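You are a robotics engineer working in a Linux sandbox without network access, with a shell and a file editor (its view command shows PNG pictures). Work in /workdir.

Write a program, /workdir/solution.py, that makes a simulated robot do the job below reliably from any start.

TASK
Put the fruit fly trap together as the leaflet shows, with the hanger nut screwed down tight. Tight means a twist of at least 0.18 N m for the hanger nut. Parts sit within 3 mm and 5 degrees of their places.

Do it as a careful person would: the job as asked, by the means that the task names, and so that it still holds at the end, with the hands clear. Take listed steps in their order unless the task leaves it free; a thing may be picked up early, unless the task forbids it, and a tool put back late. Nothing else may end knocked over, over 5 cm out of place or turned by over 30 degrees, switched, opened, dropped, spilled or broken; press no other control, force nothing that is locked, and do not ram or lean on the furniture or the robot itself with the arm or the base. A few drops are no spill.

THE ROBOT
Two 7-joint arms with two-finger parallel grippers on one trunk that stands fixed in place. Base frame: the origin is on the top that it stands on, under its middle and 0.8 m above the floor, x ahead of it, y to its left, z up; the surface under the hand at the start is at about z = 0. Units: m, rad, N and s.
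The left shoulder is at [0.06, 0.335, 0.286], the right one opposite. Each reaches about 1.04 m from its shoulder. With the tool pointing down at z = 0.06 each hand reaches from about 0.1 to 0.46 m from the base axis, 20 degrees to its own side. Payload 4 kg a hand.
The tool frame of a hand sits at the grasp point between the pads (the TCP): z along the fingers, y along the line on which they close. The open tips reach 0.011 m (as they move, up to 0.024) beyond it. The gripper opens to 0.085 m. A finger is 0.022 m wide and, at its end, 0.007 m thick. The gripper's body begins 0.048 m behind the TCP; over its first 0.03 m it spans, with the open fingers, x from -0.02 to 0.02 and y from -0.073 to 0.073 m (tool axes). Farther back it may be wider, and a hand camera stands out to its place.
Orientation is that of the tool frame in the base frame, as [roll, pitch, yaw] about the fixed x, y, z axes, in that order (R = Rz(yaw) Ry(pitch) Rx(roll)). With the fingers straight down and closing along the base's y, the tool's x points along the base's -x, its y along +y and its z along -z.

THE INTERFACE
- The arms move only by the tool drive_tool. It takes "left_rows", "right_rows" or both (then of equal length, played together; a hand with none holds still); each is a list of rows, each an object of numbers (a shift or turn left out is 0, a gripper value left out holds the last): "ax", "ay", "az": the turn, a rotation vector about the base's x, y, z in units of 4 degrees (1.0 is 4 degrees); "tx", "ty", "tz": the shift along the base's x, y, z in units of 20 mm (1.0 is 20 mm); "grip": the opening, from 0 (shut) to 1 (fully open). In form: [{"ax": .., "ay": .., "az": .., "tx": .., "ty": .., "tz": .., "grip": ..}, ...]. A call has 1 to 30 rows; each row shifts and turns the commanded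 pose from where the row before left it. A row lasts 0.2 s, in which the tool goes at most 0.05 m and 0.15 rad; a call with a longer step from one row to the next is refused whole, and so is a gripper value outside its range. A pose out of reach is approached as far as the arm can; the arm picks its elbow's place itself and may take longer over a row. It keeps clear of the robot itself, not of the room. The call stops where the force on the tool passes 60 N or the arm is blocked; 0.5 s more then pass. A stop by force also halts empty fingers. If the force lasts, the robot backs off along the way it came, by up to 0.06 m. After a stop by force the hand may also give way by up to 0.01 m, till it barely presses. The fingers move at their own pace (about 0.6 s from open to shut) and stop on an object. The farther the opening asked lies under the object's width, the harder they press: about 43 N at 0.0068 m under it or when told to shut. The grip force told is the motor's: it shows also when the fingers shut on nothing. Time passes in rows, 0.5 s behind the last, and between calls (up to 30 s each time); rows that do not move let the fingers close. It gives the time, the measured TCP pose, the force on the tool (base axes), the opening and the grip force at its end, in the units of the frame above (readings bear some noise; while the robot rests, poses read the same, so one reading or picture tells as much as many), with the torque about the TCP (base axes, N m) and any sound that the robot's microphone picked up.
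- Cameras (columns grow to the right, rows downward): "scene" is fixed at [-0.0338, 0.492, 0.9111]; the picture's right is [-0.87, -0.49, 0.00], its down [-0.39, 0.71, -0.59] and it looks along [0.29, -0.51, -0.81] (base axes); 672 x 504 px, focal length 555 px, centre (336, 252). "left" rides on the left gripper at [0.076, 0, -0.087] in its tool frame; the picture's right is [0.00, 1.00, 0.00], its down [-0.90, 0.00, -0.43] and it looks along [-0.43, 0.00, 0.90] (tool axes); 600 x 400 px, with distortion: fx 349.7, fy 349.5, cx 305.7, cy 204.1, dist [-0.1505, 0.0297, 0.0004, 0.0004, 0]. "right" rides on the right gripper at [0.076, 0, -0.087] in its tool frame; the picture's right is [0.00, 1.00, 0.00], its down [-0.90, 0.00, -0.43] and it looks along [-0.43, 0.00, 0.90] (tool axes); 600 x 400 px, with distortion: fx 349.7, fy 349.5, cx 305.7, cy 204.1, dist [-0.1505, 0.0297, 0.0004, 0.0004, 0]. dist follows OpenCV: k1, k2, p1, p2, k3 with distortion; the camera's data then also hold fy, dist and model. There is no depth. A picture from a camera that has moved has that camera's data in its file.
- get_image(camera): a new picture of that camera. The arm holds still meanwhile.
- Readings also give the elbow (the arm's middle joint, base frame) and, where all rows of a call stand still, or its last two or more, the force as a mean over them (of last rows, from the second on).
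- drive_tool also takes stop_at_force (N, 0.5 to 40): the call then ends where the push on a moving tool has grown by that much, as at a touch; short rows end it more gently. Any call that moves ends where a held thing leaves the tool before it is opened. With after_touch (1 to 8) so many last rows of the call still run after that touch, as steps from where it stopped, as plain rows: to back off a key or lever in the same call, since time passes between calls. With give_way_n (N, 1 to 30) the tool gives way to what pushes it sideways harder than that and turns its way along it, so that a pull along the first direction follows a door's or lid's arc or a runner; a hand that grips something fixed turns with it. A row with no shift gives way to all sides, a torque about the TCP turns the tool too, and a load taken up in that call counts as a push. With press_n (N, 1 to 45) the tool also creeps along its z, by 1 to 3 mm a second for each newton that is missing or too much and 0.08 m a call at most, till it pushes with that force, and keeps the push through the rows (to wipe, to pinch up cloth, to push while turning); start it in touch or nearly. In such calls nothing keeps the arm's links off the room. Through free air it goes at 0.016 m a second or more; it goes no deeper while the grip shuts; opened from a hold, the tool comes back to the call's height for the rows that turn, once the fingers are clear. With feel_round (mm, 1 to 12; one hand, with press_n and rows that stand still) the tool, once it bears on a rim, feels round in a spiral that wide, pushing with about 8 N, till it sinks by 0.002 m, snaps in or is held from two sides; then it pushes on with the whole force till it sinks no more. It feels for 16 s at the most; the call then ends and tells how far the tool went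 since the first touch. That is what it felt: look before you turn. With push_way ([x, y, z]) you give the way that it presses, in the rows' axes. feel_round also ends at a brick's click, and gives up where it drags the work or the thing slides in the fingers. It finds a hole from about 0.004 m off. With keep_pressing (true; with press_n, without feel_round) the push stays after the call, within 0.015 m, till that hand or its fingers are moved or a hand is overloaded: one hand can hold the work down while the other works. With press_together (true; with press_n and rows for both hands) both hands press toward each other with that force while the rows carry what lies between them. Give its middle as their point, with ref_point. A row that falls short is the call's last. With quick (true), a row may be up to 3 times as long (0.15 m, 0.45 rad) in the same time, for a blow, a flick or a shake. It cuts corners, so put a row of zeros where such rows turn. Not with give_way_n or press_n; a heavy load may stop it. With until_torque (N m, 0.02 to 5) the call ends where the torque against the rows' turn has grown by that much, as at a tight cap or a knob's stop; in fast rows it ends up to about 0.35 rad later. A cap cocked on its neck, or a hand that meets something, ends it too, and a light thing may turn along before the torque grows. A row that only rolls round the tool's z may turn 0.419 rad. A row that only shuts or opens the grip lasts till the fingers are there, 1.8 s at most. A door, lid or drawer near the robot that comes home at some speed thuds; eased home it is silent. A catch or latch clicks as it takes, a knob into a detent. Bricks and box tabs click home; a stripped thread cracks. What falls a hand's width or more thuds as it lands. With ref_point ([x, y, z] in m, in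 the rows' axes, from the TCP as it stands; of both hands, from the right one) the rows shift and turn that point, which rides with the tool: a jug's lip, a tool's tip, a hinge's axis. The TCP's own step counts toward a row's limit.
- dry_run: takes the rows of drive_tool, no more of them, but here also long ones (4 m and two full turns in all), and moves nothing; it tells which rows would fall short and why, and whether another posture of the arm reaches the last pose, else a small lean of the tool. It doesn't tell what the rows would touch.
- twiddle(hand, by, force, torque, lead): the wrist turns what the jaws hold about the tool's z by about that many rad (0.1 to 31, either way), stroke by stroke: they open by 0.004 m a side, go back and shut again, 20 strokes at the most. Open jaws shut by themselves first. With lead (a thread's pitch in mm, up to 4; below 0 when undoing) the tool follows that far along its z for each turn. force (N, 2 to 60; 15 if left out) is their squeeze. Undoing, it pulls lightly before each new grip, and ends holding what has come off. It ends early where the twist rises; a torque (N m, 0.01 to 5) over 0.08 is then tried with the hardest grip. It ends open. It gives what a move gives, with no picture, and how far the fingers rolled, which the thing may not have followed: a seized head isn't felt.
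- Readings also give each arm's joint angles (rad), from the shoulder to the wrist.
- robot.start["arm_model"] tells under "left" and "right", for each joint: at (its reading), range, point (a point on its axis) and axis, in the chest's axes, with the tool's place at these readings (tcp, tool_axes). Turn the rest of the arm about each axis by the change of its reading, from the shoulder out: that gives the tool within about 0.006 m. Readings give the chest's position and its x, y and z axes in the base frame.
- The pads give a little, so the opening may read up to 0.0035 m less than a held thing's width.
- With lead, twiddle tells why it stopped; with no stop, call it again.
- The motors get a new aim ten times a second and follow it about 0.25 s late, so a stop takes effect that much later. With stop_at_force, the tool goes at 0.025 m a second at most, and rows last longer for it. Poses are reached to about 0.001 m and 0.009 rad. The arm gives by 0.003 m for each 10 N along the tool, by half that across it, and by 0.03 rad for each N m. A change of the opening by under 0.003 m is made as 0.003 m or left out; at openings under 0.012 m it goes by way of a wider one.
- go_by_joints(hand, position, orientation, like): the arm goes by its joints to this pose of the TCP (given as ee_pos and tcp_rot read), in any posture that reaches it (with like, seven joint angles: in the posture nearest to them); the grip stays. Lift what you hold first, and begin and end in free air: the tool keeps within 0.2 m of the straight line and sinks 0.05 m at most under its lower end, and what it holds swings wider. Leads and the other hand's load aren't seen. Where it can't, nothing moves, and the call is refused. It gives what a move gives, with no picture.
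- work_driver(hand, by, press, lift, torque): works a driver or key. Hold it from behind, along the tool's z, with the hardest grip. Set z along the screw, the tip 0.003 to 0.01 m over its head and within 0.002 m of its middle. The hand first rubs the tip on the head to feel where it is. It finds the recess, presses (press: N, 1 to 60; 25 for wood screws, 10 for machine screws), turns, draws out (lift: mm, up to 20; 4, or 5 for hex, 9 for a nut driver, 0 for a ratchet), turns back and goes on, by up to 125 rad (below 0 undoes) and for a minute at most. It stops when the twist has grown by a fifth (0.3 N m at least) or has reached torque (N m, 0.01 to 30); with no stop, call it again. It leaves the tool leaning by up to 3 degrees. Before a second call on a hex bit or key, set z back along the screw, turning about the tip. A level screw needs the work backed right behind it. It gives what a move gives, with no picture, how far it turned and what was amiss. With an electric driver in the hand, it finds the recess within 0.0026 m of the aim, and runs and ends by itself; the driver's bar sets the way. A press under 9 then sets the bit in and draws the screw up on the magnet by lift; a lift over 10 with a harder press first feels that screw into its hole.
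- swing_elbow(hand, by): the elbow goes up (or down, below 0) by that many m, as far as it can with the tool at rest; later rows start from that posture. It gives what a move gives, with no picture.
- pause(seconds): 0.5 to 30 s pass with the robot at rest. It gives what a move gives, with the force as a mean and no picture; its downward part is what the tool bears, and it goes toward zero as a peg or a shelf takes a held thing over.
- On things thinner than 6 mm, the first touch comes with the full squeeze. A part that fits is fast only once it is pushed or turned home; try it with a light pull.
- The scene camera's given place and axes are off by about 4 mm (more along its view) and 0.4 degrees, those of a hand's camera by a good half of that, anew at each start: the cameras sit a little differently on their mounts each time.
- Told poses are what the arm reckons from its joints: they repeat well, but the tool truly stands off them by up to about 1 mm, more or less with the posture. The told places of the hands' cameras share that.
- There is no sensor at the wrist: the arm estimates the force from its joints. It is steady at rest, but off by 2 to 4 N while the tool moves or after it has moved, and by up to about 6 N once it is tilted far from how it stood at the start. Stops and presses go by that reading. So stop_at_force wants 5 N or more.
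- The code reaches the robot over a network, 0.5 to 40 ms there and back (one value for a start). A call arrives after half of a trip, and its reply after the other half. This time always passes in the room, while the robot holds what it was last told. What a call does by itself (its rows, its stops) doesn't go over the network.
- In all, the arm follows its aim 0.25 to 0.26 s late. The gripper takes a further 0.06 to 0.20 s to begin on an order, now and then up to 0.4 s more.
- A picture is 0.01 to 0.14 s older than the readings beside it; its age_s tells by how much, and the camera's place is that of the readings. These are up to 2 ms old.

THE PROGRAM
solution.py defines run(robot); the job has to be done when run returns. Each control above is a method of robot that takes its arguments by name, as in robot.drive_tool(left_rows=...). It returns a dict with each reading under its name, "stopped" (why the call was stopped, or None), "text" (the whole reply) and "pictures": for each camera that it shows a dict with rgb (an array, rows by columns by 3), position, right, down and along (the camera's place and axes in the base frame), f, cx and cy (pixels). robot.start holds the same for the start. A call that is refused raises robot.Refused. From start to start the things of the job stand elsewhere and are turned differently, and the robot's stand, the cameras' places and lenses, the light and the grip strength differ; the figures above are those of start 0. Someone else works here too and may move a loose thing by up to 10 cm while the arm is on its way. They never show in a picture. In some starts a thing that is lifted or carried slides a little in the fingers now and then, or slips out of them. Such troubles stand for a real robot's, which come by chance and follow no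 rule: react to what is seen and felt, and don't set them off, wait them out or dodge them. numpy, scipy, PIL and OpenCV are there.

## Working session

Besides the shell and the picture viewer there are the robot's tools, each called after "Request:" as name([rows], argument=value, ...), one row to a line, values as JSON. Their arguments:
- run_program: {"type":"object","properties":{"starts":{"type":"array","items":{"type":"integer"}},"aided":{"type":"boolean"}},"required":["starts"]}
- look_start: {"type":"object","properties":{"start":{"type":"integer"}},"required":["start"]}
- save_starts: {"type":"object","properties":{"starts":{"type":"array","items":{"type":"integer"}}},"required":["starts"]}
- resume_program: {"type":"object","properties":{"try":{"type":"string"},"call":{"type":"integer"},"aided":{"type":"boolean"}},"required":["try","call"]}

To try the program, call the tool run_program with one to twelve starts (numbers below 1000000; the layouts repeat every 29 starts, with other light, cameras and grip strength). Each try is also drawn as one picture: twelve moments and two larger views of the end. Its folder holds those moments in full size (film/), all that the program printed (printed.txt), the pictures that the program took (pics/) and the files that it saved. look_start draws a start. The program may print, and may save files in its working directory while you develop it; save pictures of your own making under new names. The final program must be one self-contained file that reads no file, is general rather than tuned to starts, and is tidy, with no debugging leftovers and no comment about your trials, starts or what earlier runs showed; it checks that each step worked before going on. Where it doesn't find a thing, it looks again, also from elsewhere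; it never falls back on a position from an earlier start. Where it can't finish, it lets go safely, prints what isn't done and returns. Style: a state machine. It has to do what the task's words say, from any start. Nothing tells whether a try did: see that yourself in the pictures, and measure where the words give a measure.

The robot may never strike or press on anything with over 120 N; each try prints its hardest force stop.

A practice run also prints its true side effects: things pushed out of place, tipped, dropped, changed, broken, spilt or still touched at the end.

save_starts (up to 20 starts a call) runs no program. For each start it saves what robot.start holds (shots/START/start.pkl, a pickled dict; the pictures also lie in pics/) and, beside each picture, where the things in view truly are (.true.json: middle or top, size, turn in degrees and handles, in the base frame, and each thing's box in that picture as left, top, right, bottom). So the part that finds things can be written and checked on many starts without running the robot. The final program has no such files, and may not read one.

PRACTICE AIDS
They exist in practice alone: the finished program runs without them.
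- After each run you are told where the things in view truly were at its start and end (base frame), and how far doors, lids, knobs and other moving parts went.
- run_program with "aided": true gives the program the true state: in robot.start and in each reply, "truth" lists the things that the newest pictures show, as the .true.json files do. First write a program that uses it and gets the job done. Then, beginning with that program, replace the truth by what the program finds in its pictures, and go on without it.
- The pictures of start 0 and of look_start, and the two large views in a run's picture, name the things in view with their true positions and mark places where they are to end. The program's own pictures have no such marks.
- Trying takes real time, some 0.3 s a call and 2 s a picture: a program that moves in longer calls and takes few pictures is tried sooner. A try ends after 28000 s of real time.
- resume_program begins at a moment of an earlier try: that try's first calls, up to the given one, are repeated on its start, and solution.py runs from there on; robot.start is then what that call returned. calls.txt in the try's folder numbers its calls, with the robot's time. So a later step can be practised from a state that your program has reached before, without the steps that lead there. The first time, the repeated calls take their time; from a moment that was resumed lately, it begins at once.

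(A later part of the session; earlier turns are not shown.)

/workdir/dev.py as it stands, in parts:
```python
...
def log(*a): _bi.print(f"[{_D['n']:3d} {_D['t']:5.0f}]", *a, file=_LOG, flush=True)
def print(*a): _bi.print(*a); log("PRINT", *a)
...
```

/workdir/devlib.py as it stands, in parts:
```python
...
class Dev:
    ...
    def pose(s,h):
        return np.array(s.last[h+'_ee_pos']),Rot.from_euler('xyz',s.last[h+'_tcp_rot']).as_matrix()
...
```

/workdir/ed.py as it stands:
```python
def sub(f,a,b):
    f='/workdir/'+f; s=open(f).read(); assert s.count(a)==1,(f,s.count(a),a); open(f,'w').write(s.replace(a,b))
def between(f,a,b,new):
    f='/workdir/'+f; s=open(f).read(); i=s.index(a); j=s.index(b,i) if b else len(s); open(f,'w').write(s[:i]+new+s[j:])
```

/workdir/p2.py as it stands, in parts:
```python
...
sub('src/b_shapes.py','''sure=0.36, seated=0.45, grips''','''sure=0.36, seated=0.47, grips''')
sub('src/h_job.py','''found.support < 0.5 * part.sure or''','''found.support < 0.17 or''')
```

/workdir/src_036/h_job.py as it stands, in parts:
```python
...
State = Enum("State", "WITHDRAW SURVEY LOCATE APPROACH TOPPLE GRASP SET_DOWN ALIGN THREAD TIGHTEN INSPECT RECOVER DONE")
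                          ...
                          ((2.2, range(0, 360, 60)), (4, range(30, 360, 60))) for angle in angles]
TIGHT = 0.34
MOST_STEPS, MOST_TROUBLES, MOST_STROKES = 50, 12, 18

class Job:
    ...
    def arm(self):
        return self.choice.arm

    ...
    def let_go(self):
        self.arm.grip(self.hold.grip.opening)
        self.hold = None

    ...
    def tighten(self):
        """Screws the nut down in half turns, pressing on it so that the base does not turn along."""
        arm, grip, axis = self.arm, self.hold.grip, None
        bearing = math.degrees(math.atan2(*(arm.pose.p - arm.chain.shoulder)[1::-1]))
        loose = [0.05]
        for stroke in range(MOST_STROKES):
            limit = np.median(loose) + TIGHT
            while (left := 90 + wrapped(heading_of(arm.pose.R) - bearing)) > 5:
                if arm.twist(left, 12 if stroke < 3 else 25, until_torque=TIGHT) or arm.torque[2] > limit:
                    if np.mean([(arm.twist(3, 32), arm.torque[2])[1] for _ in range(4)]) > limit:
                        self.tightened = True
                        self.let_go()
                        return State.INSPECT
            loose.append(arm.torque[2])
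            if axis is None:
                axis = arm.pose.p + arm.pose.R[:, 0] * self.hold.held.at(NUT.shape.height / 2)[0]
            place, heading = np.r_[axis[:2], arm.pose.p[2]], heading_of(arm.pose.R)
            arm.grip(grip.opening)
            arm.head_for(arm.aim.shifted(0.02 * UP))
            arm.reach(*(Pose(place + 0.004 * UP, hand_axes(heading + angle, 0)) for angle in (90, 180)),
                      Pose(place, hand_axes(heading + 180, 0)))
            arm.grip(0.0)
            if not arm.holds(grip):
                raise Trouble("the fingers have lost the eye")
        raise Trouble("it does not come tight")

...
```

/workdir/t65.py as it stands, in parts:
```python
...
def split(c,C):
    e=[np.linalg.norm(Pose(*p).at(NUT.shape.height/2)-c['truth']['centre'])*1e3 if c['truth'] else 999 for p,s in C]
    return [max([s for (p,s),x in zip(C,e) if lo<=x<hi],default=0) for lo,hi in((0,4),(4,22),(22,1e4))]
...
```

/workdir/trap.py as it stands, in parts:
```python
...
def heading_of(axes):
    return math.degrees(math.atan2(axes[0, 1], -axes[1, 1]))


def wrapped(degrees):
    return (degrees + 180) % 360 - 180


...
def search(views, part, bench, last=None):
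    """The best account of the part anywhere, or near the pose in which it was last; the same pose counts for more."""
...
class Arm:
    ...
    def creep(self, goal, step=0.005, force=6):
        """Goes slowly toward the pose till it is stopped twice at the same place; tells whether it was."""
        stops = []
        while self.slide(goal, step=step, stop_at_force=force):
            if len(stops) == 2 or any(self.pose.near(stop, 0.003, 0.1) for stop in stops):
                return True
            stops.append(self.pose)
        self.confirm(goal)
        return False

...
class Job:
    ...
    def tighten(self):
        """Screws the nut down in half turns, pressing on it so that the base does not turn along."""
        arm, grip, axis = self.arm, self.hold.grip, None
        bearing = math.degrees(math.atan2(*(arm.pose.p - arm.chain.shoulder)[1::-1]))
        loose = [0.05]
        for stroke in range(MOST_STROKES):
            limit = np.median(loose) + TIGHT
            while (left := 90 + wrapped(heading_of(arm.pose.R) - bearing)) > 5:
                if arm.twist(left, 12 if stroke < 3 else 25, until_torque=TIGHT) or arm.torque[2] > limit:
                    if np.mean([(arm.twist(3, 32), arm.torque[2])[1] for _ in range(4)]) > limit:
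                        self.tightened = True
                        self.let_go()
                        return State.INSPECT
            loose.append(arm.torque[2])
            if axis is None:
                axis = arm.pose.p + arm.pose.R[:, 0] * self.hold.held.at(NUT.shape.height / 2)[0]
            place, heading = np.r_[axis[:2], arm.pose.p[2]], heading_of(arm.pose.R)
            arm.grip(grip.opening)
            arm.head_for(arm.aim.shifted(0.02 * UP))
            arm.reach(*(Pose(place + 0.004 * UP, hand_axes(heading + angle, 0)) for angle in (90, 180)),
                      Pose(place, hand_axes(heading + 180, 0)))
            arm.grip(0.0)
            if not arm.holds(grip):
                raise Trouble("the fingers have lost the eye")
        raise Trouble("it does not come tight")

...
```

```bash
cd /workdir && awk '/STATE thread hanger/{p=1} p' runs/036_start44/log.txt | cut -c1-170 | sed 's/stopped in row/STOP/; s/drive //; s/stop_at_force/saf/; s/until_torque/ut/' | head -150
```

```text
[387   857] STATE thread hanger nut right 0 cost 0.0 cpu 163 real 1502 board 
[388   860]    go_by r   [284.0, 7.7, 264.8] h15 F [-0.2, -2.5, -0.3] Tz -0.12 op 0.0048 
[390   864]    r {'saf': 12}  [283.8, 7.7, 232.9] h15 F [-0.5, 0.4, 1.0] Tz 0.22 op 0.0048 
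[393   867]    r {'saf': 6}  [276.5, 6.0, 216.2] h15 F [-1.1, -0.1, 0.0] Tz 0.13 op 0.0048 STOP 12 (right hand): the force on the tool changed b
[394   869]    r {'saf': 6}  [276.7, 5.5, 216.2] h15 F [-0.2, 0.8, -0.3] Tz 0.04 op 0.0048 STOP 4 (right hand): the force on the tool changed by
[397   873]    r {'saf': 6}  [283.5, 6.5, 212.6] h15 F [-1.0, -1.2, -0.8] Tz -0.01 op 0.0048 STOP 8 (right hand): the force on the tool changed 
[398   874]    r {'saf': 6}  [283.7, 6.7, 212.6] h15 F [-1.6, -0.2, -1.5] Tz -0.04 op 0.0048 STOP 4 (right hand): the force on the tool changed 
[398   874] STATE tighten hanger nut right 0 cost 0.0 cpu 163 real 1550 board 
[399   876]    r {'press_n': 12, 'ut': 0.34}  [284.1, 7.4, 212.4] h-33 F [-2.0, -1.9, 11.1] Tz -0.1 op 0.0048 
[400   878]    r  grip [284.0, 7.4, 212.4] h-33 F [0.1, 0.6, -0.4] Tz -0.11 op 0.0381 
[403   886]    r  grip [284.0, 7.0, 211.6] h147 F [-0.9, 0.4, -0.4] Tz 0.14 op 0.0048 
[404   892]    r {'press_n': 12, 'ut': 0.34}  [284.7, 7.2, 210.8] h-33 F [-1.7, -2.4, 12.7] Tz 0.04 op 0.0048 
[405   893]    r  grip [284.5, 7.2, 210.8] h-33 F [-1.3, 0.0, -0.5] Tz 0.02 op 0.0381 
[408   902]    r  grip [284.1, 7.2, 210.8] h147 F [0.7, 0.5, 0.8] Tz 0.05 op 0.0048 
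[409   907]    r {'press_n': 12, 'ut': 0.34}  [284.4, 7.7, 210.0] h-34 F [-1.4, -1.3, 11.3] Tz 0.05 op 0.0048 
[410   908]    r  grip [284.1, 7.4, 210.1] h-34 F [-0.7, 1.1, -1.9] Tz -0.01 op 0.0381 
[413   917]    r  grip [283.5, 7.1, 210.9] h146 F [0.7, 0.5, -0.6] Tz 0.0 op 0.0048 
[414   922]    r {'press_n': 25, 'ut': 0.34}  [285.3, 7.5, 208.3] h-33 F [-3.4, -5.5, 25.1] Tz -0.03 op 0.0048 
[415   924]    r  grip [284.8, 6.8, 208.5] h-33 F [0.3, -0.2, -0.6] Tz 0.05 op 0.0381 
[418   932]    r  grip [283.8, 7.9, 210.1] h146 F [-1.3, -1.1, 3.4] Tz -0.1 op 0.0048 
[419   939]    r {'press_n': 25, 'ut': 0.34}  [285.6, 8.2, 207.8] h-33 F [-0.7, -7.2, 25.9] Tz -0.09 op 0.0048 
[420   941]    r  grip [286.1, 8.3, 208.0] h-33 F [0.6, 0.5, -1.4] Tz -0.09 op 0.0381 
[423   949]    r  grip [284.1, 7.5, 208.4] h147 F [-1.5, -0.2, 0.6] Tz 0.02 op 0.0048 
[424   955]    r {'press_n': 25, 'ut': 0.34}  [284.5, 8.5, 207.0] h-34 F [-2.5, -5.4, 25.0] Tz 0.08 op 0.0048 
[425   956]    r  grip [284.9, 8.5, 207.1] h-34 F [-0.2, 0.0, -1.7] Tz -0.06 op 0.0381 
[428   965]    r  grip [284.0, 7.8, 207.7] h146 F [-1.9, -0.3, 0.3] Tz 0.01 op 0.0048 
[429   970]    r {'press_n': 25, 'ut': 0.34}  [284.6, 8.8, 206.5] h-34 F [-3.7, -4.4, 25.2] Tz -0.05 op 0.0048 
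[430   972]    r  grip [284.8, 8.4, 206.5] h-34 F [-0.9, 0.1, -0.8] Tz 0.0 op 0.0381 
[433   980]    r  grip [284.0, 8.0, 206.9] h147 F [-0.8, 1.0, 0.1] Tz -0.06 op 0.0048 
[434   986]    r {'press_n': 25, 'ut': 0.34}  [285.6, 8.6, 205.7] h-34 F [-2.3, -5.7, 24.2] Tz 0.01 op 0.0048 
[435   988]    r  grip [285.2, 8.2, 206.0] h-34 F [-0.1, -0.3, -1.9] Tz -0.08 op 0.0381 
[438   996]    r  grip [284.4, 7.3, 206.0] h146 F [0.5, 2.0, -2.4] Tz 0.15 op 0.0048 
[439  1001]    r {'press_n': 25, 'ut': 0.34}  [285.2, 8.6, 205.4] h-34 F [-4.1, -3.4, 28.8] Tz 0.0 op 0.0048 
[440  1003]    r  grip [284.1, 8.1, 205.2] h-34 F [-1.3, 0.6, -0.6] Tz -0.06 op 0.0381 
[443  1012]    r  grip [283.9, 7.6, 205.8] h146 F [1.4, 0.8, 0.6] Tz -0.21 op 0.0048 
[444  1020]    r {'press_n': 25, 'ut': 0.34}  [285.4, 8.2, 204.5] h-34 F [-3.1, -2.0, 25.0] Tz -0.11 op 0.0048 
[445  1022]    r  grip [284.4, 7.3, 204.4] h-34 F [-0.7, 0.9, -0.7] Tz -0.04 op 0.0381 
[448  1030]    r  grip [284.3, 7.0, 205.2] h146 F [-0.8, 1.7, 2.2] Tz 0.0 op 0.0048 
[449  1037]    r {'press_n': 25, 'ut': 0.34}  [284.7, 8.1, 203.9] h-34 F [-4.1, -2.8, 25.9] Tz 0.01 op 0.0048 
[450  1039]    r  grip [283.8, 7.4, 203.9] h-34 F [-2.4, 0.9, -1.3] Tz 0.05 op 0.0381 
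[453  1047]    r  grip [284.1, 7.5, 205.2] h146 F [-1.0, 1.3, 2.0] Tz -0.17 op 0.0048 
[454  1052]    r {'press_n': 25, 'ut': 0.34}  [284.4, 7.8, 203.7] h48 F [-0.8, 0.1, -0.7] Tz 0.14 op 0.0048 STOP 11 (right hand): the torque gre
[455  1053]    r {'press_n': 32}  [284.7, 8.0, 203.6] h45 F [-4.0, -4.9, 23.3] Tz 0.15 op 0.0048 
[456  1054]    r {'press_n': 32}  [284.8, 8.2, 203.6] h42 F [-5.9, -7.3, 31.0] Tz -0.01 op 0.0048 
[457  1055]    r {'press_n': 32}  [285.5, 8.2, 203.4] h39 F [-6.6, -7.4, 34.0] Tz -0.12 op 0.0048 
[458  1056]    r {'press_n': 32}  [285.3, 8.3, 203.4] h36 F [-4.3, -5.2, 30.3] Tz -0.08 op 0.0048 
[459  1058]    r {'press_n': 25, 'ut': 0.34}  [285.2, 8.8, 203.4] h-34 F [-4.0, -5.9, 25.1] Tz -0.03 op 0.0048 
[460  1060]    r  grip [284.6, 8.3, 203.2] h-34 F [-1.8, 1.8, -2.2] Tz -0.05 op 0.0381 
[463  1069]    r  grip [283.9, 7.2, 203.7] h146 F [-0.4, 2.2, -2.2] Tz -0.09 op 0.0048 
[464  1074]    r {'press_n': 25, 'ut': 0.34}  [284.5, 7.6, 203.2] h3 F [-0.7, -0.2, 0.2] Tz 0.0 op 0.0048 STOP 16 (right hand): the torque grew 
[465  1075]    r {'press_n': 32}  [285.0, 9.5, 203.0] h1 F [-4.5, -5.2, 23.3] Tz 0.19 op 0.0048 
[466  1076]    r {'press_n': 32}  [284.7, 9.8, 202.9] h-2 F [-4.0, -6.0, 32.2] Tz 0.31 op 0.0048 
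[467  1076]    r {'press_n': 32}  [284.4, 9.7, 202.8] h-5 F [-5.0, -5.9, 33.7] Tz 0.38 op 0.0051 
[468  1078]    r {'press_n': 32}  [284.3, 9.8, 202.8] h-8 F [-4.2, -4.1, 31.1] Tz 0.34 op 0.0051 
[469  1079]    r {'press_n': 25, 'ut': 0.34}  [285.9, 11.3, 203.1] h-28 F [-1.3, -0.3, 0.3] Tz -0.04 op 0.0048 STOP 3 (right hand): the torque g
[470  1080]    r {'press_n': 32}  [285.4, 12.4, 203.2] h-31 F [-5.4, -6.6, 24.6] Tz 0.16 op 0.0051 
[471  1081]    r {'press_n': 32}  [284.6, 13.2, 203.1] h-33 F [-7.4, -8.0, 31.6] Tz 0.23 op 0.0051 
[472  1082]    r {'press_n': 32}  [284.4, 14.2, 202.9] h-36 F [-6.8, -3.7, 29.4] Tz 0.36 op 0.0054 
[473  1083]    r {'press_n': 32}  [284.3, 15.6, 202.9] h-39 F [-8.3, -1.2, 31.5] Tz 0.37 op 0.0054 
[474  1084]    r  grip [284.3, 15.7, 202.9] h-39 F [-0.9, 1.0, -2.7] Tz 0.02 op 0.0381 
[477  1093]    r  grip [284.5, 7.4, 203.7] h141 F [1.4, 1.0, 0.9] Tz 0.16 op 0.0048 
[478  1094]    r {'press_n': 25, 'ut': 0.34}  [287.5, 8.3, 203.3] h114 F [-2.4, -0.8, 0.5] Tz 0.03 op 0.0048 STOP 4 (right hand): the torque gre
[479  1095]    r {'press_n': 32}  [286.6, 9.6, 203.1] h111 F [-5.7, -5.0, 25.4] Tz 0.07 op 0.0048 
[480  1096]    r {'press_n': 32}  [286.1, 10.2, 203.1] h108 F [-6.1, -5.3, 31.0] Tz 0.21 op 0.0051 
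[481  1097]    r {'press_n': 32}  [285.6, 11.6, 203.1] h105 F [-6.9, -4.0, 29.7] Tz 0.2 op 0.0054 
[482  1098]    r {'press_n': 32}  [285.7, 13.0, 203.2] h102 F [-7.7, -1.4, 33.6] Tz 0.15 op 0.0054 
[483  1100]    r {'press_n': 25, 'ut': 0.34}  [291.9, 12.8, 203.4] h86 F [-0.1, -0.8, 0.3] Tz 0.0 op 0.0051 STOP 3 (right hand): the torque grew
[484  1100]    r {'press_n': 32}  [290.8, 13.6, 203.0] h84 F [-5.9, -5.6, 24.1] Tz 0.2 op 0.0051 
[485  1101]    r {'press_n': 32}  [290.7, 14.4, 203.0] h81 F [-7.3, -5.5, 32.4] Tz 0.3 op 0.0054 
[486  1102]    r {'press_n': 32}  [290.1, 16.0, 203.2] h78 F [-7.3, -3.9, 31.5] Tz 0.23 op 0.0054 
[487  1103]    r {'press_n': 32}  [290.4, 17.5, 203.1] h75 F [-7.3, -1.6, 29.8] Tz 0.34 op 0.0061 
[488  1105]    r {'press_n': 25, 'ut': 0.34}  [294.2, 15.4, 203.5] h61 F [-2.9, -0.8, 1.1] Tz -0.05 op 0.0051 STOP 2 (right hand): the torque gr
[489  1106]    r {'press_n': 32}  [293.7, 17.2, 203.4] h58 F [-8.3, -4.2, 24.6] Tz -0.04 op 0.0051 
[490  1106]    r {'press_n': 32}  [293.3, 18.0, 203.1] h55 F [-10.2, -4.8, 32.0] Tz 0.1 op 0.0054 
[491  1108]    r {'press_n': 32}  [293.3, 19.6, 203.1] h52 F [-10.0, -3.1, 31.6] Tz 0.22 op 0.0054 
[492  1108]    r {'press_n': 32}  [293.5, 21.0, 203.2] h50 F [-8.0, 0.3, 30.1] Tz 0.4 op 0.0061 
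[493  1112]    r {'press_n': 25, 'ut': 0.34}  [299.5, 21.7, 202.8] h-35 F [1.6, 4.6, 22.6] Tz -0.05 op 0.0105 
[494  1114]    r  grip [298.4, 22.6, 203.2] h-35 F [-1.3, 1.0, -4.0] Tz -0.19 op 0.0381 
[497  1122]    r  grip [283.8, 6.7, 202.5] h145 F [-2.2, 0.9, -2.0] Tz 0.1 op 0.0 
[497  1122] PRINT hanger nut, tighten: the fingers have lost the eye
[497  1122] STATE recover hanger nut right 0 cost 0.0 cpu 164 real 2473 board 
[499  1124]    r  grip [283.7, 6.5, 203.0] h145 F [-2.9, 0.3, -0.4] Tz 0.06 op 0.0377 
[500  1126] STATE inspect hanger nut right 0 cost 0.0 cpu 164 real 2482 board 
[501  1129]    go_by r   [231.3, -120.8, 265.3] h145 F [-2.2, 3.4, -2.1] Tz -0.05 op 0.0381 
[505  1132]   fit find_trap [83, 84] moved 31.3 [312.3, 20.7, 15.0] ERR [-0.7, 1.7, -0.5] tilt 0/0
[505  1132]   fit on_the_rod [83, 84] hanger nut sup 0.60 [312.5, 20.3, 161.3] t0.1 ERR [-0.6, 1.3, -0.3] tilt 0/0
[505  1132] PRINT hanger nut, inspect: it sits 0.5 mm and 0 degrees off its seat
[505  1132] STATE recover hanger nut right 0 cost 0.0 cpu 167 real 2492 board 
[507  1136]    r  grip [385.7, 101.4, 264.9] h145 F [-0.2, 0.4, -1.2] Tz -0.03 op 0.0381 
[507  1136] STATE approach hanger nut right 0 cost 0.0 cpu 167 real 2495 board [283.9, 7.5]
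[508  1139]    go_by r   [312.5, 20.5, 305.3] h-155 F [-0.5, 1.5, -2.1] Tz -0.09 op 0.0381 
[510  1141]    r  grip [312.5, 20.7, 304.9] h-155 F [-0.4, 1.5, -2.0] Tz -0.1 op 0.0853 
[514  1143] STATE grasp hanger nut right 0 cost 0.4 cpu 167 real 2504 board 
[515  1144]    r  grip [276.9, 55.8, 324.6] h-155 F [-1.3, 0.6, -1.3] Tz -0.04 op 0.0384 
[517  1148]    r {'saf': 6}  [312.6, 20.5, 259.3] h-155 F [-1.3, 0.5, 0.1] Tz 0.0 op 0.0384 
[518  1151]    r {'saf': 6}  [312.3, 20.6, 204.0] h-155 F [-1.5, 1.4, 0.7] Tz 0.09 op 0.0384 
[519  1151]   fit grasp [87] hanger nut sup 0.58 [312.7, 19.9, 161.0] d [0.2, -0.4, -0.3] t0.1 ERR [-0.3, 0.8, -0.6] tilt 0/0 
[520  1153]    r  grip [312.0, 20.6, 204.9] h-155 F [-2.5, 2.0, -0.1] Tz 0.03 op 0.0048 
[520  1153] STATE tighten hanger nut right 0 cost 0.4 cpu 168 real 2519 board 
[521  1155]    r {'press_n': 12, 'ut': 0.34}  [314.2, 21.8, 203.4] h-175 F [-1.7, -0.9, -0.2] Tz -0.1 op 0.0048 STOP 3 (right hand): the torque 
[522  1156]    r {'press_n': 32}  [314.0, 23.1, 203.3] h-178 F [-4.6, -5.4, 22.3] Tz 0.23 op 0.0051 
[523  1157]    r {'press_n': 32}  [314.1, 24.0, 203.0] h180 F [-6.3, -6.6, 31.2] Tz 0.29 op 0.0054 
[524  1158]    r {'press_n': 32}  [314.1, 24.3, 202.9] h177 F [-5.1, -4.8, 31.6] Tz 0.47 op 0.0065 
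[525  1158]    r {'press_n': 32}  [313.7, 25.0, 203.1] h174 F [-4.4, -3.8, 32.8] Tz 0.55 op 0.0068 
[526  1165]    r {'press_n': 12, 'ut': 0.34}  [316.2, 24.1, 202.6] h-36 F [-1.2, 1.1, 12.8] Tz 0.35 op 0.0051 
[527  1167]    r  grip [316.3, 23.6, 201.9] h-37 F [-1.3, 1.7, -2.0] Tz -0.04 op 0.0381 
[530  1175]    r  grip [316.2, 23.5, 203.4] h144 F [-0.5, 1.1, 2.2] Tz 0.04 op 0.0048 
[531  1177]    r {'press_n': 12, 'ut': 0.34}  [318.0, 25.0, 203.1] h102 F [-0.5, 0.1, -1.9] Tz -0.02 op 0.0048 STOP 5 (right hand): the torque g
[532  1178]    r {'press_n': 32}  [318.1, 25.8, 202.8] h100 F [-4.9, -3.4, 21.4] Tz 0.22 op 0.0051 
[533  1179]    r {'press_n': 32}  [317.8, 27.0, 202.8] h97 F [-5.8, -3.4, 30.1] Tz 0.41 op 0.0054 
[534  1180]    r {'press_n': 32}  [317.9, 28.1, 202.8] h94 F [-5.4, -1.4, 32.6] Tz 0.33 op 0.0061 
[535  1181]    r {'press_n': 32}  [318.4, 29.3, 202.7] h91 F [-5.4, 0.8, 31.0] Tz 0.29 op 0.0061 
[536  1185]    r {'press_n': 12, 'ut': 0.34}  [320.2, 26.1, 202.8] h-36 F [-1.3, 0.7, 13.7] Tz 0.23 op 0.0051 
[537  1187]    r  grip [320.2, 25.9, 202.8] h-36 F [-1.3, 2.1, -0.7] Tz -0.05 op 0.0381 
[540  1195]    r  grip [316.1, 23.2, 203.0] h144 F [-0.2, 1.1, 1.7] Tz -0.11 op 0.0048 
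[541  1197]    r {'press_n': 12, 'ut': 0.34}  [316.0, 24.8, 202.9] h112 F [-3.0, 0.9, 0.2] Tz -0.03 op 0.0048 STOP 4 (right hand): the torque gr
[542  1198]    r {'press_n': 32}  [316.6, 25.8, 202.8] h110 F [-4.9, -3.8, 22.9] Tz 0.26 op 0.0051 
[543  1199]    r {'press_n': 32}  [316.6, 26.1, 202.8] h107 F [-4.9, -3.5, 29.4] Tz 0.39 op 0.0061 
[544  1200]    r {'press_n': 32}  [316.6, 26.4, 202.9] h104 F [-4.8, -3.4, 31.1] Tz 0.57 op 0.0065 
[545  1201]    r {'press_n': 32}  [316.6, 26.7, 202.8] h101 F [-5.4, -2.9, 32.8] Tz 0.64 op 0.0071 
[546  1205]    r {'press_n': 12, 'ut': 0.34}  [317.3, 26.4, 203.0] h-36 F [-2.9, -0.9, 13.0] Tz 0.23 op 0.0051 
[547  1206]    r  grip [317.3, 26.2, 203.0] h-36 F [-1.0, -0.9, -2.1] Tz -0.03 op 0.0381 
[550  1215]    r  grip [316.9, 24.4, 203.5] h144 F [0.3, -0.6, -0.8] Tz -0.03 op 0.0048 
[551  1216]    r {'press_n': 25, 'ut': 0.34}  [316.4, 27.9, 203.3] h134 F [-1.2, 1.4, -1.1] Tz -0.14 op 0.0048 STOP 3 (right hand): the torque g
[552  1217]    r {'press_n': 32}  [317.5, 28.5, 203.2] h131 F [-3.0, -0.8, 21.5] Tz 0.06 op 0.0048 
[553  1218]    r {'press_n': 32}  [317.5, 28.7, 203.1] h129 F [-4.7, -5.3, 31.2] Tz 0.28 op 0.0054 
[554  1218]    r {'press_n': 32}  [317.1, 29.3, 203.1] h126 F [-5.4, -5.1, 29.2] Tz 0.32 op 0.0061 
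[555  1219]    r {'press_n': 32}  [316.5, 29.9, 202.8] h123 F [-6.8, -6.4, 32.1] Tz 0.14 op 0.0065 
[556  1220]    r {'press_n': 25, 'ut': 0.34}  [319.7, 31.7, 203.4] h114 F [-1.4, -1.3, 0.3] Tz 0.12 op 0.0051 STOP 2 (right hand): the torque gr
[557  1221]    r {'press_n': 32}  [319.0, 32.5, 203.4] h111 F [-4.6, -8.0, 23.1] Tz 0.04 op 0.0051 
[558  1222]    r {'press_n': 32}  [318.1, 33.8, 203.5] h108 F [-7.5, -7.8, 31.7] Tz 0.11 op 0.0051 
[559  1223]    r {'press_n': 32}  [317.9, 34.9, 203.4] h105 F [-8.7, -4.4, 31.2] Tz 0.02 op 0.0054 
[560  1224]    r {'press_n': 32}  [317.4, 36.2, 203.3] h102 F [-8.8, -1.7, 29.8] Tz 0.06 op 0.0054 
[561  1225]    r {'press_n': 25, 'ut': 0.34}  [322.2, 36.7, 203.5] h86 F [-1.7, 3.2, 0.1] Tz -0.08 op 0.0051 STOP 3 (right hand): the torque gre
[562  1226]    r {'press_n': 32}  [323.8, 36.8, 203.2] h83 F [-4.0, -4.5, 22.7] Tz 0.08 op 0.0051 
[563  1227]    r {'press_n': 32}  [323.8, 37.1, 203.2] h81 F [-4.8, -5.1, 32.0] Tz 0.38 op 0.0054 
[564  1228]    r {'press_n': 32}  [323.5, 37.7, 203.2] h78 F [-5.3, -3.0, 31.4] Tz 0.28 op 0.0065 
[565  1229]    r {'press_n': 32}  [323.7, 39.3, 203.0] h75 F [-7.1, -1.9, 30.0] Tz 0.37 op 0.0065 
[566  1231]    r {'press_n': 25, 'ut': 0.34}  [325.0, 38.5, 203.8] h48 F [-1.9, -1.7, 1.7] Tz -0.06 op 0.0051 STOP 4 (right hand): the torque gr
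[567  1232]    r {'press_n': 32}  [324.9, 40.0, 203.9] h45 F [-7.2, -3.5, 21.4] Tz -0.02 op 0.0051 
[568  1233]    r {'press_n': 32}  [324.2, 40.9, 203.4] h42 F [-10.1, -4.5, 30.5] Tz 0.17 op 0.0051 
[569  1234]    r {'press_n': 32}  [323.8, 42.7, 203.4] h39 F [-10.2, -2.3, 30.9] Tz 0.23 op 0.0054 
[570  1234]    r {'press_n': 32}  [324.2, 44.8, 203.2] h36 F [-10.1, 0.3, 31.2] Tz 0.28 op 0.0054 
[571  1236]    r {'press_n': 25, 'ut': 0.34}  [329.4, 42.0, 203.2] h22 F [-3.1, 2.6, 1.0] Tz -0.07 op 0.0048 STOP 3 (right hand): the torque gre
[572  1236]    r {'press_n': 32}  [329.5, 42.3, 203.1] h20 F [-6.2, -2.3, 21.3] Tz -0.05 op 0.0051 
[573  1238]    r {'press_n': 32}  [329.4, 43.4, 203.1] h17 F [-8.9, -5.6, 31.2] Tz 0.22 op 0.0054 
[574  1238]    r {'press_n': 32}  [329.1, 44.5, 203.1] h14 F [-9.4, -3.7, 33.1] Tz 0.35 op 0.0061 
[575  1239]    r {'press_n': 32}  [329.6, 45.5, 203.0] h11 F [-6.8, -0.8, 29.8] Tz 0.38 op 0.0065 
[576  1242]    r {'press_n': 25, 'ut': 0.34}  [330.6, 48.1, 203.3] h-36 F [-3.2, 6.1, 25.5] Tz 0.32 op 0.0136 
[577  1244]    r  grip [330.4, 47.6, 203.7] h-36 F [-1.1, 1.2, -0.8] Tz 0.03 op 0.0381 
```

```bash
cd /workdir && cat > t72.py <<'EOF'
import re,glob,numpy as np,sys
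pat=re.compile(r"drive (\w) (\{.*?\})? *(grip)? *\[([-\d.]+), ([-\d.]+), ([-\d.]+)\] h(-?\d+) F \[([-\d.]+), ([-\d.]+), ([-\d.]+)\] Tz ([-\d.]+) op ([\d.]+) ?(.*)")
for f in sorted(glob.glob('runs/03[0-26]_*/log.txt')):
    L=open(f).read().split('\n'); idx=[i for i,l in enumerate(L) if 'STATE tighten' in l]
    for i in idx[:1]:
        j=next((k for k in range(i+1,len(L)) if 'STATE' in L[k]),len(L)); R=[pat.search(l) for l in L[i:j]]; R=[m for m in R if m]
        P=[m for m in R if m[2] and 'press_n' in m[2]]
        if not P: continue
        zf=float(P[-1][6]); loose=[float(m[11]) for m in P if 'until' in m[2] and not m[13]]; op0=float(P[0][12]); xy0=np.array([float(P[0][4]),float(P[0][5])])
        out=[]
        for k,m in enumerate(P):
            if 'until' in m[2] and k+1<len(P) and 'until' not in P[k+1][2]:
                c=[]
                for q in P[k+1:]:
                    if 'until' in q[2]: break
                    c.append(q)
                out.append('  [dz%.1f h%s T%s op%s d%.0f]'%(float(c[-1][6])-zf,m[7],' '.join('%2.0f'%(100*(float(q[11])-np.median([.05]+loose))) for q in c),''.join('%d'%round((float(q[12])-op0)/.00034) for q in c),np.linalg.norm([float(c[-1][4]),float(c[-1][5])]-xy0)))
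        print(f[5:-8].replace('start',''),P[0][1],'n%d'%len(loose),'L%.2f±%.2f'%(np.median(loose),np.std(loose)),*out[:5])
EOF
python t72.py
```

```text
030_10 l n12 L0.01±0.04   [dz0.3 h-10 T15  7 29 22 op0011 d3]   [dz0.0 h-37 T24 52 55 51 op1112 d9]
030_11 l n12 L-0.02±0.06   [dz1.4 h4 T22 34 37 35 op1111 d3]   [dz0.0 h-33 T38 58 64 65 op1122 d7]
030_12 l n13 L-0.11±0.17   [dz-0.1 h-52 T22 31 16 52 op0111 d5]   [dz0.0 h-140 T70 66 55 70 op4447 d5]
030_15 r n13 L0.05±0.14   [dz0.2 h-8 T-10 25 42 40 op0111 d4]   [dz0.0 h-34 T59 63 73 75 op1133 d6]
030_19 l n12 L0.01±0.07   [dz0.3 h-45 T12 27 35 32 op0011 d4]   [dz0.0 h-74 T20 49 58 61 op0111 d9]
030_2 r n13 L0.05±0.07   [dz-0.1 h142 T12 28 31 39 op0111 d6]   [dz0.0 h109 T26 47 42 63 op1133 d9]
030_4 l n12 L-0.01±0.08   [dz0.0 h-105 T26 41 40 57 op0113 d4]
030_9 l n12 L0.06±0.07   [dz0.4 h8 T20 33 25 23 op0011 d4]   [dz0.0 h-21 T50 72 76 70 op0111 d9]
031_13 l n12 L-0.05±0.07   [dz0.2 h-63 T15 22 25 35 op0111 d4]   [dz0.0 h-93 T31 60 48 57 op1255 d9]
031_16 l n12 L0.13±0.05   [dz-0.1 h-84 T13 27 37 34 op0111 d4]   [dz0.0 h-114 T31 45 42 50 op1468 d7]
032_13 l n12 L-0.08±0.07   [dz0.0 h-37 T23 37 50 32 op0111 d2]
032_17 l n12 L0.05±0.04   [dz0.4 h-12 T19 10 24 20 op0001 d4]   [dz0.0 h-41 T22 50 75 52 op0111 d8]
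032_18 l n12 L-0.10±0.05   [dz0.0 h-36 T30 34 39 42 op0111 d3]
032_30 l n12 L0.21±0.06   [dz-0.1 h-98 T12 34 32 42 op0111 d4]   [dz0.0 h-138 T28 40 54 63 op1356 d7]
032_33 l n12 L-0.02±0.10   [dz3.8 h18 T-5 -3 -7 -4 op0000 d2]   [dz-0.1 h-20 T12 17 14 24 op0111 d3]   [dz0.0 h-52 T42 59 54 54 op1245 d6]
032_38 l n12 L0.12±0.11   [dz5.5 h-3 T 1 11 23 23 op0000 d1]   [dz0.2 h-43 T11  9  3 -2 op0000 d3]   [dz0.0 h-63 T22 41 38 39 op0111 d7]
032_39 l n12 L0.18±0.08   [dz3.2 h17 T11 -3 -2 -8 op0000 d3]   [dz-0.2 h-100 T-5 15 15 36 op0111 d5]   [dz0.0 h-132 T30 40 63 62 op1245 d8]
032_41 r n12 L-0.01±0.06   [dz0.2 h137 T11 31 35 40 op0111 d3]   [dz0.0 h106 T25 30 49 46 op1222 d9]
032_5 l n12 L0.07±0.07   [dz0.0 h-62 T38 41 50 57 op1111 d5]
032_52 l n12 L-0.04±0.08   [dz2.2 h-9 T 0 24  4 -15 op0000 d4]   [dz0.1 h-44 T-5 33 45 35 op0111 d6]   [dz0.0 h-74 T21 65 77 61 op1111 d7]
036_31 l n12 L-0.04±0.04   [dz-0.1 h-7 T17 25 34 35 op0111 d4]   [dz0.0 h-40 T26 45 70 70 op1122 d8]
036_32 l n11 L0.04±0.10   [dz-0.1 h-144 T16 20 22 30 op0000 d4]   [dz-0.2 h17 T12 24 36 40 op0111 d4]   [dz0.0 h-24 T24 49 60 62 op1245 d7]
036_36 l n12 L0.07±0.08   [dz1.3 h-46 T 4 11 22 25 op0001 d2]   [dz0.2 h-80 T22 33 31 43 op1222 d7]   [dz0.0 h-139 T22 47 61 66 op1124 d9]
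036_37 l n12 L0.08±0.09   [dz1.3 h-13 T 4  5  9 18 op0000 d2]   [dz0.0 h15 T24 37 37 46 op1111 d2]
036_44 r n13 L-0.03±0.06   [dz0.6 h48 T16  0 -10 -6 op0000 d1]   [dz0.0 h3 T20 32 40 36 op0011 d2]   [dz0.1 h-28 T18 24 38 38 op1122 d8]   [dz0.4 h114 T 8 22 22 16 op0122 d6]   [dz0.3 h86 T22 32 24 36 op1224 d12]
036_47 l n12 L-0.04±0.08   [dz0.7 h-2 T24 34 36 34 op0111 d4]   [dz0.0 h-33 T15 36 47 50 op0111 d9]
036_48 l n12 L0.23±0.09   [dz0.0 h7 T20 34 46 41 op1111 d3]
036_51 l n12 L0.10±0.08   [dz3.2 h-114 T-23 -6 -2  3 op0000 d2]   [dz0.0 h-6 T 6 29 36 31 op0111 d2]   [dz0.0 h-23 T25 38 47 70 op1111 d5]
036_56 l n13 L-0.02±0.19   [dz-0.1 h-82 T15 24 16 22 op1000 d4]   [dz0.2 h-112 T 6 20 50 44 op0122 d7]   [dz0.0 h-141 T60 78 60 88 op5578 d7]
036_64 l n12 L-0.01±0.07   [dz7.8 h-18 T 1 -1 -11 -6 op0000 d1]   [dz0.0 h-13 T12 34 45 53 op1113 d5]
036_68 l n12 L0.08±0.09   [dz8.7 h-36 T14  6  5  7 op0000 d2]   [dz0.0 h-93 T20 31 37 39 op2222 d3]   [dz0.0 h-133 T14 30 54 65 op0234 d8]
```

```bash
cd /workdir && cat > p3.py <<'EOF'
from ed import *
between('src/h_job.py','        loose = [0.05]\n','            loose.append(arm.torque[2])','''        loose, resisted = [0.05], 0
        for stroke in range(MOST_STROKES):
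            idle, shut = np.median(loose), arm.opening
            while (left := 90 + wrapped(heading_of(arm.pose.R) - bearing)) > 5:
                if arm.twist(left, 12 if stroke < 3 else 25, until_torque=TIGHT) or arm.torque[2] > idle + TIGHT:
                    twist = np.mean([(arm.twist(3, 32), arm.torque[2])[1] for _ in range(4)]) - idle
                    resisted += twist > LEAST_TWIST
                    wedged = arm.opening > shut + 0.0005
                    if twist > TIGHT or (twist > LEAST_TWIST and (wedged or resisted >= 3)):
                        self.tightened = True
                        self.let_go()
                        return State.INSPECT
''')
sub('src/h_job.py','''TIGHT = 0.34
''','''# The twist asked for, and the reading that is beyond doubt. A reading between them counts where the
# eye also wedges the fingers apart, or where it comes again and again as the base turns along.
LEAST_TWIST, TIGHT = 0.18, 0.34
''')
EOF
python p3.py; ls runs/036_start51 | grep -v "^v[0-9]"; sed -n '330,340p' runs/036_start51/calls.txt | cut -c1-400; grep -c REFUSED runs/03[0-26]_*/log.txt | tr '\n' ' ' | sed 's/runs.//g; s/.log.txt//g'
```

```text
calls.txt
film
film.png
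log.txt
pics
printed.txt
solution.py
330 723.1 s drive_tool
331 723.8 s drive_tool
332 723.8 s get_image
333 726.9 s drive_tool
334 727.6 s drive_tool
335 727.6 s get_image
336 741.6 s go_by_joints
337 745.7 s go_by_joints
338 746.6 s drive_tool
339 752.5 s drive_tool
340 752.6 s get_image
030_start10:1 030_start11:1 030_start12:3 030_start13:2 030_start15:1 030_start17:0 030_start18:2 030_start19:1 030_start2:1 030_start4:0 030_start5:4 030_start9:0 031_start13:5 031_start16:1 031_start18:2 031_start20:0 031_start21:0 031_start22:0 031_start23:1 031_start24:0 031_start25:0 031_start26:2 031_start28:2 031_start5:1 032_start13:1 032_start17:2 032_start18:3 032_start22:2 032_start30:2 032_start33:7 032_start35:6 032_start38:4 032_start39:13 032_start41:6 032_start5:1 032_start52:4 036_start31:2 036_start32:2 036_start34:2 036_start36:2 036_start37:2 036_start44:1 036_start47:5 036_start48:1 036_start51:4 036_start56:0 036_start64:3 036_start68:0 
```

```bash
cd /workdir; cat x_dry.py | head -40; cat t58.py | head -40
```

```text
def _setup(job):
    import re
    L, R = job.arms; rb = job.robot._r; rng = np.random.default_rng(1); out = []
    def probe(arm, post, bearing, heading, lean, z):
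        u = euler('z', bearing)[:, 0]; ax = hand_axes(heading, lean)
        a = Pose(post + 0.26 * u + z * UP, ax); b = Pose(post + 0.04 * u + z * UP, ax)
        rows = [row(a.p - arm.aim.p, turn_between(arm.aim.R, a.R))] + [row((b.p - a.p) / 29, np.zeros(3))] * 29
        try: t = rb.dry_run(**{arm.name + '_rows': rows})['text']
        except rb.Refused as e: t = str(e)
        out.append(dict(arm=arm.name, post=post, bearing=bearing, heading=heading, lean=lean, z=z, text=t, opening=arm.opening))
    job.travel(R, R.parking)
    for opening in (0.048, 0.085):
        L.grip(opening)
        job.travel(L, Pose(np.array([0.28, -0.2, 0.265]), hand_axes(-60, 0)))
        for i in range(110):
            probe(L, np.array([0.06, -0.335, 0]), rng.uniform(-20, 80), rng.uniform(-200, 90), rng.uniform(-40, 65), rng.choice([0.03, 0.03, 0.13, 0.265]))
        for i in range(50):
            probe(L, np.zeros(3), rng.uniform(-70, 40), rng.uniform(-200, 90), rng.uniform(-40, 65), rng.choice([0.03, 0.03, 0.13, 0.265]))
    _pk.dump(out, open('probes.pkl', 'wb'))
    raise _Limit()
"""route room between random look poses: old planner against new"""
import t8,importlib.util,sys,time,glob,pickle,numpy as np,trap as N
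open('/tmp/oldtrap.py','w').write(''.join(open(f).read() for f in sorted(glob.glob('src_032/*.py')))); sys.path.insert(0,'/tmp'); import oldtrap as O
def room(arm,b,st):
    balls=N.hand_balls(.085); J=np.array([arm.joints]+[p for _,p in st]); c=arm.chain.forward(np.linspace(J[:-1],J[1:],30).reshape(-1,7))[0].place(balls[:,:3]); return b.room(c,balls[:,3]).min()
for r in sys.argv[1:]:
    arms,b,P=t8.world(int(r.split('start')[1])%29,np.random.default_rng(0)); A={a.name:a for a in arms}; Q=O.Planner(arms,b); last={}; R=[]; T=0
    for f in sorted(glob.glob(f'runs/{r}/v*.pkl')):
        d=pickle.load(open(f,'rb')); arm=A[d['arm']]; h=arm.high(N.Pose(*d['hand'])); p=last.get(arm.name,arm.parking); last={arm.name:h}
        if p.near(h,.1,.3): continue
        arm.pose=arm.aim=p; arm.joints=arm.chain.solve(N.stacked([p]))[0][0]; e=np.empty((0,3))
        o=Q.route(arm,h,h,e); t=time.time()
        try: n=P.route(arm,h,h,e); rn=room(arm,b,n)
        except N.Trouble: n=[]; rn=-1
        T+=time.time()-t; R.append((room(arm,b,o),rn,len(o),len(n)))
        if min(R[-1][:2])<0.002: print('  ',f[-8:-4],arm.name,(p.p*1e3).round(),round(N.heading_of(p.R)),(h.p*1e3).round(),round(N.heading_of(h.R)),'old %.0f new %.0f'%(R[-1][0]*1e3,rn*1e3),len(n))
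    R=np.array(R); print(r,len(R),np.minimum(R[:,:2],.025).mean(0).round(4),R[:,2:].mean(0).round(2),'%.2fs'%(T/len(R)),flush=True)
```

```bash
cd /workdir && sed -n 1,40p t8.py; for s in 51 47 31 32; do echo == $s; grep -A9 "fell short" runs/036_start$s/log.txt | cut -c1-170; done
```

```text
from vt import *
import time,sys,types
def truth(s):
    T={}
    for f in glob.glob(f'shots/{s}/pics/*.true.json'): T.update({t['name']:t for t in json.load(open(f))['things']})
    return T
def world(s,rng):
    T=truth(s); st=pickle.load(open(f'shots/{s}/start.pkl','rb')); rb=types.SimpleNamespace(start=st)
    arms=[Arm(rb,'left'),Arm(rb,'right')]; b=Bench(); b.board=np.array((T.get('trap work board') or T.get('trap base') or {'centre':[.235,.005]})['centre'][:2])
    b.things['base']=(BASE.shape,Pose(np.r_[b.board,.015],np.eye(3)))
    for n,p in PT.items():
        if n in T and p is not BASE:
            t=T[n]; c=np.array(t['centre'])
            R=euler('ZYZ',rng.uniform(0,360),90,rng.uniform(0,180)) if t['tilt'] and p is NUT else euler('ZY',t['yaw']-90,90) if t['tilt']==90 else euler('ZY',180,t['tilt']) if t['tilt'] else np.eye(3)
            b.things[p.name]=(p.shape,Pose(c-R[:,2]*p.shape.height/2,R))
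    return arms,b,Planner(arms,b)
def d(c): return f"{c.cost:.1f} {c.arm.name[0]} g{c.grip.lean if c.grip else ''} h{heading_of(c.hand.R):.0f}" if c.cost<np.inf else 'NONE'
if __name__=='__main__':
  for s in range(int(sys.argv[1]),int(sys.argv[2])):
    arms,b,P=world(s,np.random.default_rng(s)); o=f'{s}:'; t0=time.time()
    for p in ORDER:
        if p.name not in b.things: continue
        pose=b.things[p.name][1]; o+=' | '+p.name.split()[-1][:3]
        for k in range(4):
            c=P.pickup(p,pose); o+=' '+d(c)
            if c.cost==np.inf: break
            if c.grip in p.grips and P.at_rod(c.arm,p,c.grip,c.held).cost<np.inf: break
            e=P.set_down(c.arm,p,c.grip,c.held)
            if e.cost==np.inf: o+=' NOSPOT'; break
            pose=e.hand@c.held; o+=f' >({pose.p[0]:.2f},{pose.p[1]:.2f},t{pose.tilt():.0f})'
        del b.things[p.name]
    print(o,f'{time.time()-t0:.0f}s',flush=True)
== 51
[333   723] PRINT hanger nut, set_down: the right arm fell short of its goal
[333   723] STATE recover hanger nut right 64 cost 1.0 cpu 137 real 1347 board 
[334   724] STATE set_down hanger nut right 64 cost 1.0 cpu 137 real 1348 board 
[335   724]   fit in_the_hand [71] hanger nut sup 0.53 [178.6, 124.0, 273.1] t48.8 ERR [0.3, -1.3, -2.8] tilt 49/49
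[336   724] REFUSED go_by_joints it found no way there; nothing moved
[337   727] PRINT hanger nut, set_down: the right arm fell short of its goal
[337   727] STATE recover hanger nut right 64 cost 1.4 cpu 140 real 1356 board 
[338   728] STATE set_down hanger nut right 64 cost 1.4 cpu 140 real 1357 board 
[339   728]   fit in_the_hand [72] hanger nut sup 0.55 [178.5, 123.9, 272.8] t48.6 ERR [0.2, -1.3, -3.1] tilt 49/49
[340   742]    go_by r   [236.3, -179.0, 374.2] h92 F [0.5, 1.2, -3.1] Tz 0.44 op 0.0275 
[341   746]    go_by r   [253.0, -283.2, 265.1] h105 F [0.4, -0.1, -0.3] Tz 0.72 op 0.0275 
[343   752]    drive r {'stop_at_force': 12}  [253.6, -282.4, 139.9] h105 F [-0.2, -0.4, 1.0] Tz 0.65 op 0.0275 
[344   752]   fit in_the_hand [73] hanger nut sup 0.58 [249.7, -266.7, 116.7] t0.2 ERR [0.7, 1.4, -1.9] tilt 0/1
[346   759]    drive r {'stop_at_force': 6}  [240.1, -233.4, 46.8] h105 F [0.7, -1.3, -0.5] Tz 0.57 op 0.0275 
[347   761]    drive r {'stop_at_force': 6}  [240.0, -234.0, 36.8] h105 F [0.7, -0.8, 0.5] Tz 0.67 op 0.0275 stopped in row 8 (right hand): the force on the tool changed 
== 47
[373   837] PRINT hanger nut, approach: the left arm fell short of its goal
[373   837] STATE recover hanger nut left -35 cost 5.4 cpu 152 real 1480 board 
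[374   837] STATE locate hanger nut left -35 cost 5.4 cpu 152 real 1481 board 
[374   837] TIGHT route left room -27 [122.6, 77.2, 330.0] [[260.0, 300.0, 330.0], [245.6, -77.6, 265.0]]
[375   840]    go_by l   [260.1, 300.3, 329.7] h22 F [-0.5, 3.6, -0.1] Tz -0.05 op 0.0849 
[376   845]    go_by l   [245.6, -77.5, 264.9] h15 F [0.3, 0.8, 0.5] Tz -0.05 op 0.0852 
[378   846]   search [77] hanger nut sup 0.38 [325.7, -26.6, 33.4] t0 ERR [140.7, 66.4, 4.4] tilt 0/90
[379   852]    go_by l   [247.5, 207.3, 264.6] h15 F [1.2, 1.2, 1.4] Tz -0.03 op 0.0852 
[381   853]   search [77, 78] hanger nut sup 0.46 [332.1, 265.8, 28.8] t90 ERR [147.1, 358.8, -0.2] tilt 90/90
[382   861]    go_by l   [247.2, 397.7, 264.9] h15 F [0.2, -0.1, 2.2] Tz -0.11 op 0.0849 
== 31
[361   777] PRINT hanger nut, set_down: the left arm fell short of its goal
[361   777] STATE recover hanger nut left 64 cost 1.2 cpu 158 real 1449 board 
[362   778] STATE set_down hanger nut left 64 cost 1.2 cpu 158 real 1451 board 
[363   778]   fit in_the_hand [79] hanger nut sup 0.65 [265.9, -94.7, 297.0] t83.8 ERR [2.0, 1.1, -1.0] tilt 84/83
[364   785]    go_by l   [194.3, -197.9, 376.8] h-18 F [-2.3, -1.3, 2.4] Tz -0.07 op 0.0273 
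[365   785] REFUSED go_by_joints it found no way there; nothing moved
[368   794]    drive l {'stop_at_force': 12}  [175.5, -204.0, 139.8] h-15 F [-2.5, -0.9, 2.9] Tz 0.08 op 0.0273 
[369   794]   fit in_the_hand [80] hanger nut sup 0.68 [191.5, -208.2, 114.6] t0.8 ERR [2.2, -0.1, -2.0] tilt 1/1
[371   800]    drive l {'stop_at_force': 6}  [225.2, -216.2, 48.7] h-15 F [-2.6, -0.6, 3.5] Tz 0.12 op 0.0273 
[372   802]    drive l {'stop_at_force': 6}  [225.1, -216.3, 39.2] h-14 F [-1.4, -1.5, 3.9] Tz 0.22 op 0.0273 stopped in row 8 (left hand): the force on the tool changed 
== 32
[284   584] PRINT hanger nut, approach: the left arm fell short of its goal
[284   584] STATE recover hanger nut left -26 cost 8.1 cpu 97 real 1074 board 
[285   585] STATE locate hanger nut left -26 cost 8.1 cpu 97 real 1075 board 
[285   585] TIGHT route left room -4 [153.0, 363.7, 300.9] [[157.4, 139.7, 265.0]]
[286   593]    go_by l   [157.9, 139.9, 265.1] h-75 F [1.9, 0.3, 1.3] Tz -0.13 op 0.0852 
[288   594]   search [62] hanger nut sup 0.56 [155.2, 198.4, 28.9] t90 ERR [0.2, -0.6, -0.1] tilt 90/90
[288   594] STATE approach hanger nut left  cost 0.2 cpu 102 real 1088 board [240.0, 55.9]
[289   603]    go_by l   [260.2, 300.4, 322.7] h-38 F [0.4, -1.4, 0.8] Tz -0.09 op 0.0852 
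[290   607]    go_by l   [99.6, 600.3, 380.0] h0 F [0.0, -0.6, 0.8] Tz -0.06 op 0.0852 
[292   612]    go_by r   [299.1, -331.4, 322.5] h77 F [-2.6, -2.0, 1.1] Tz -0.09 op 0.0439 
```

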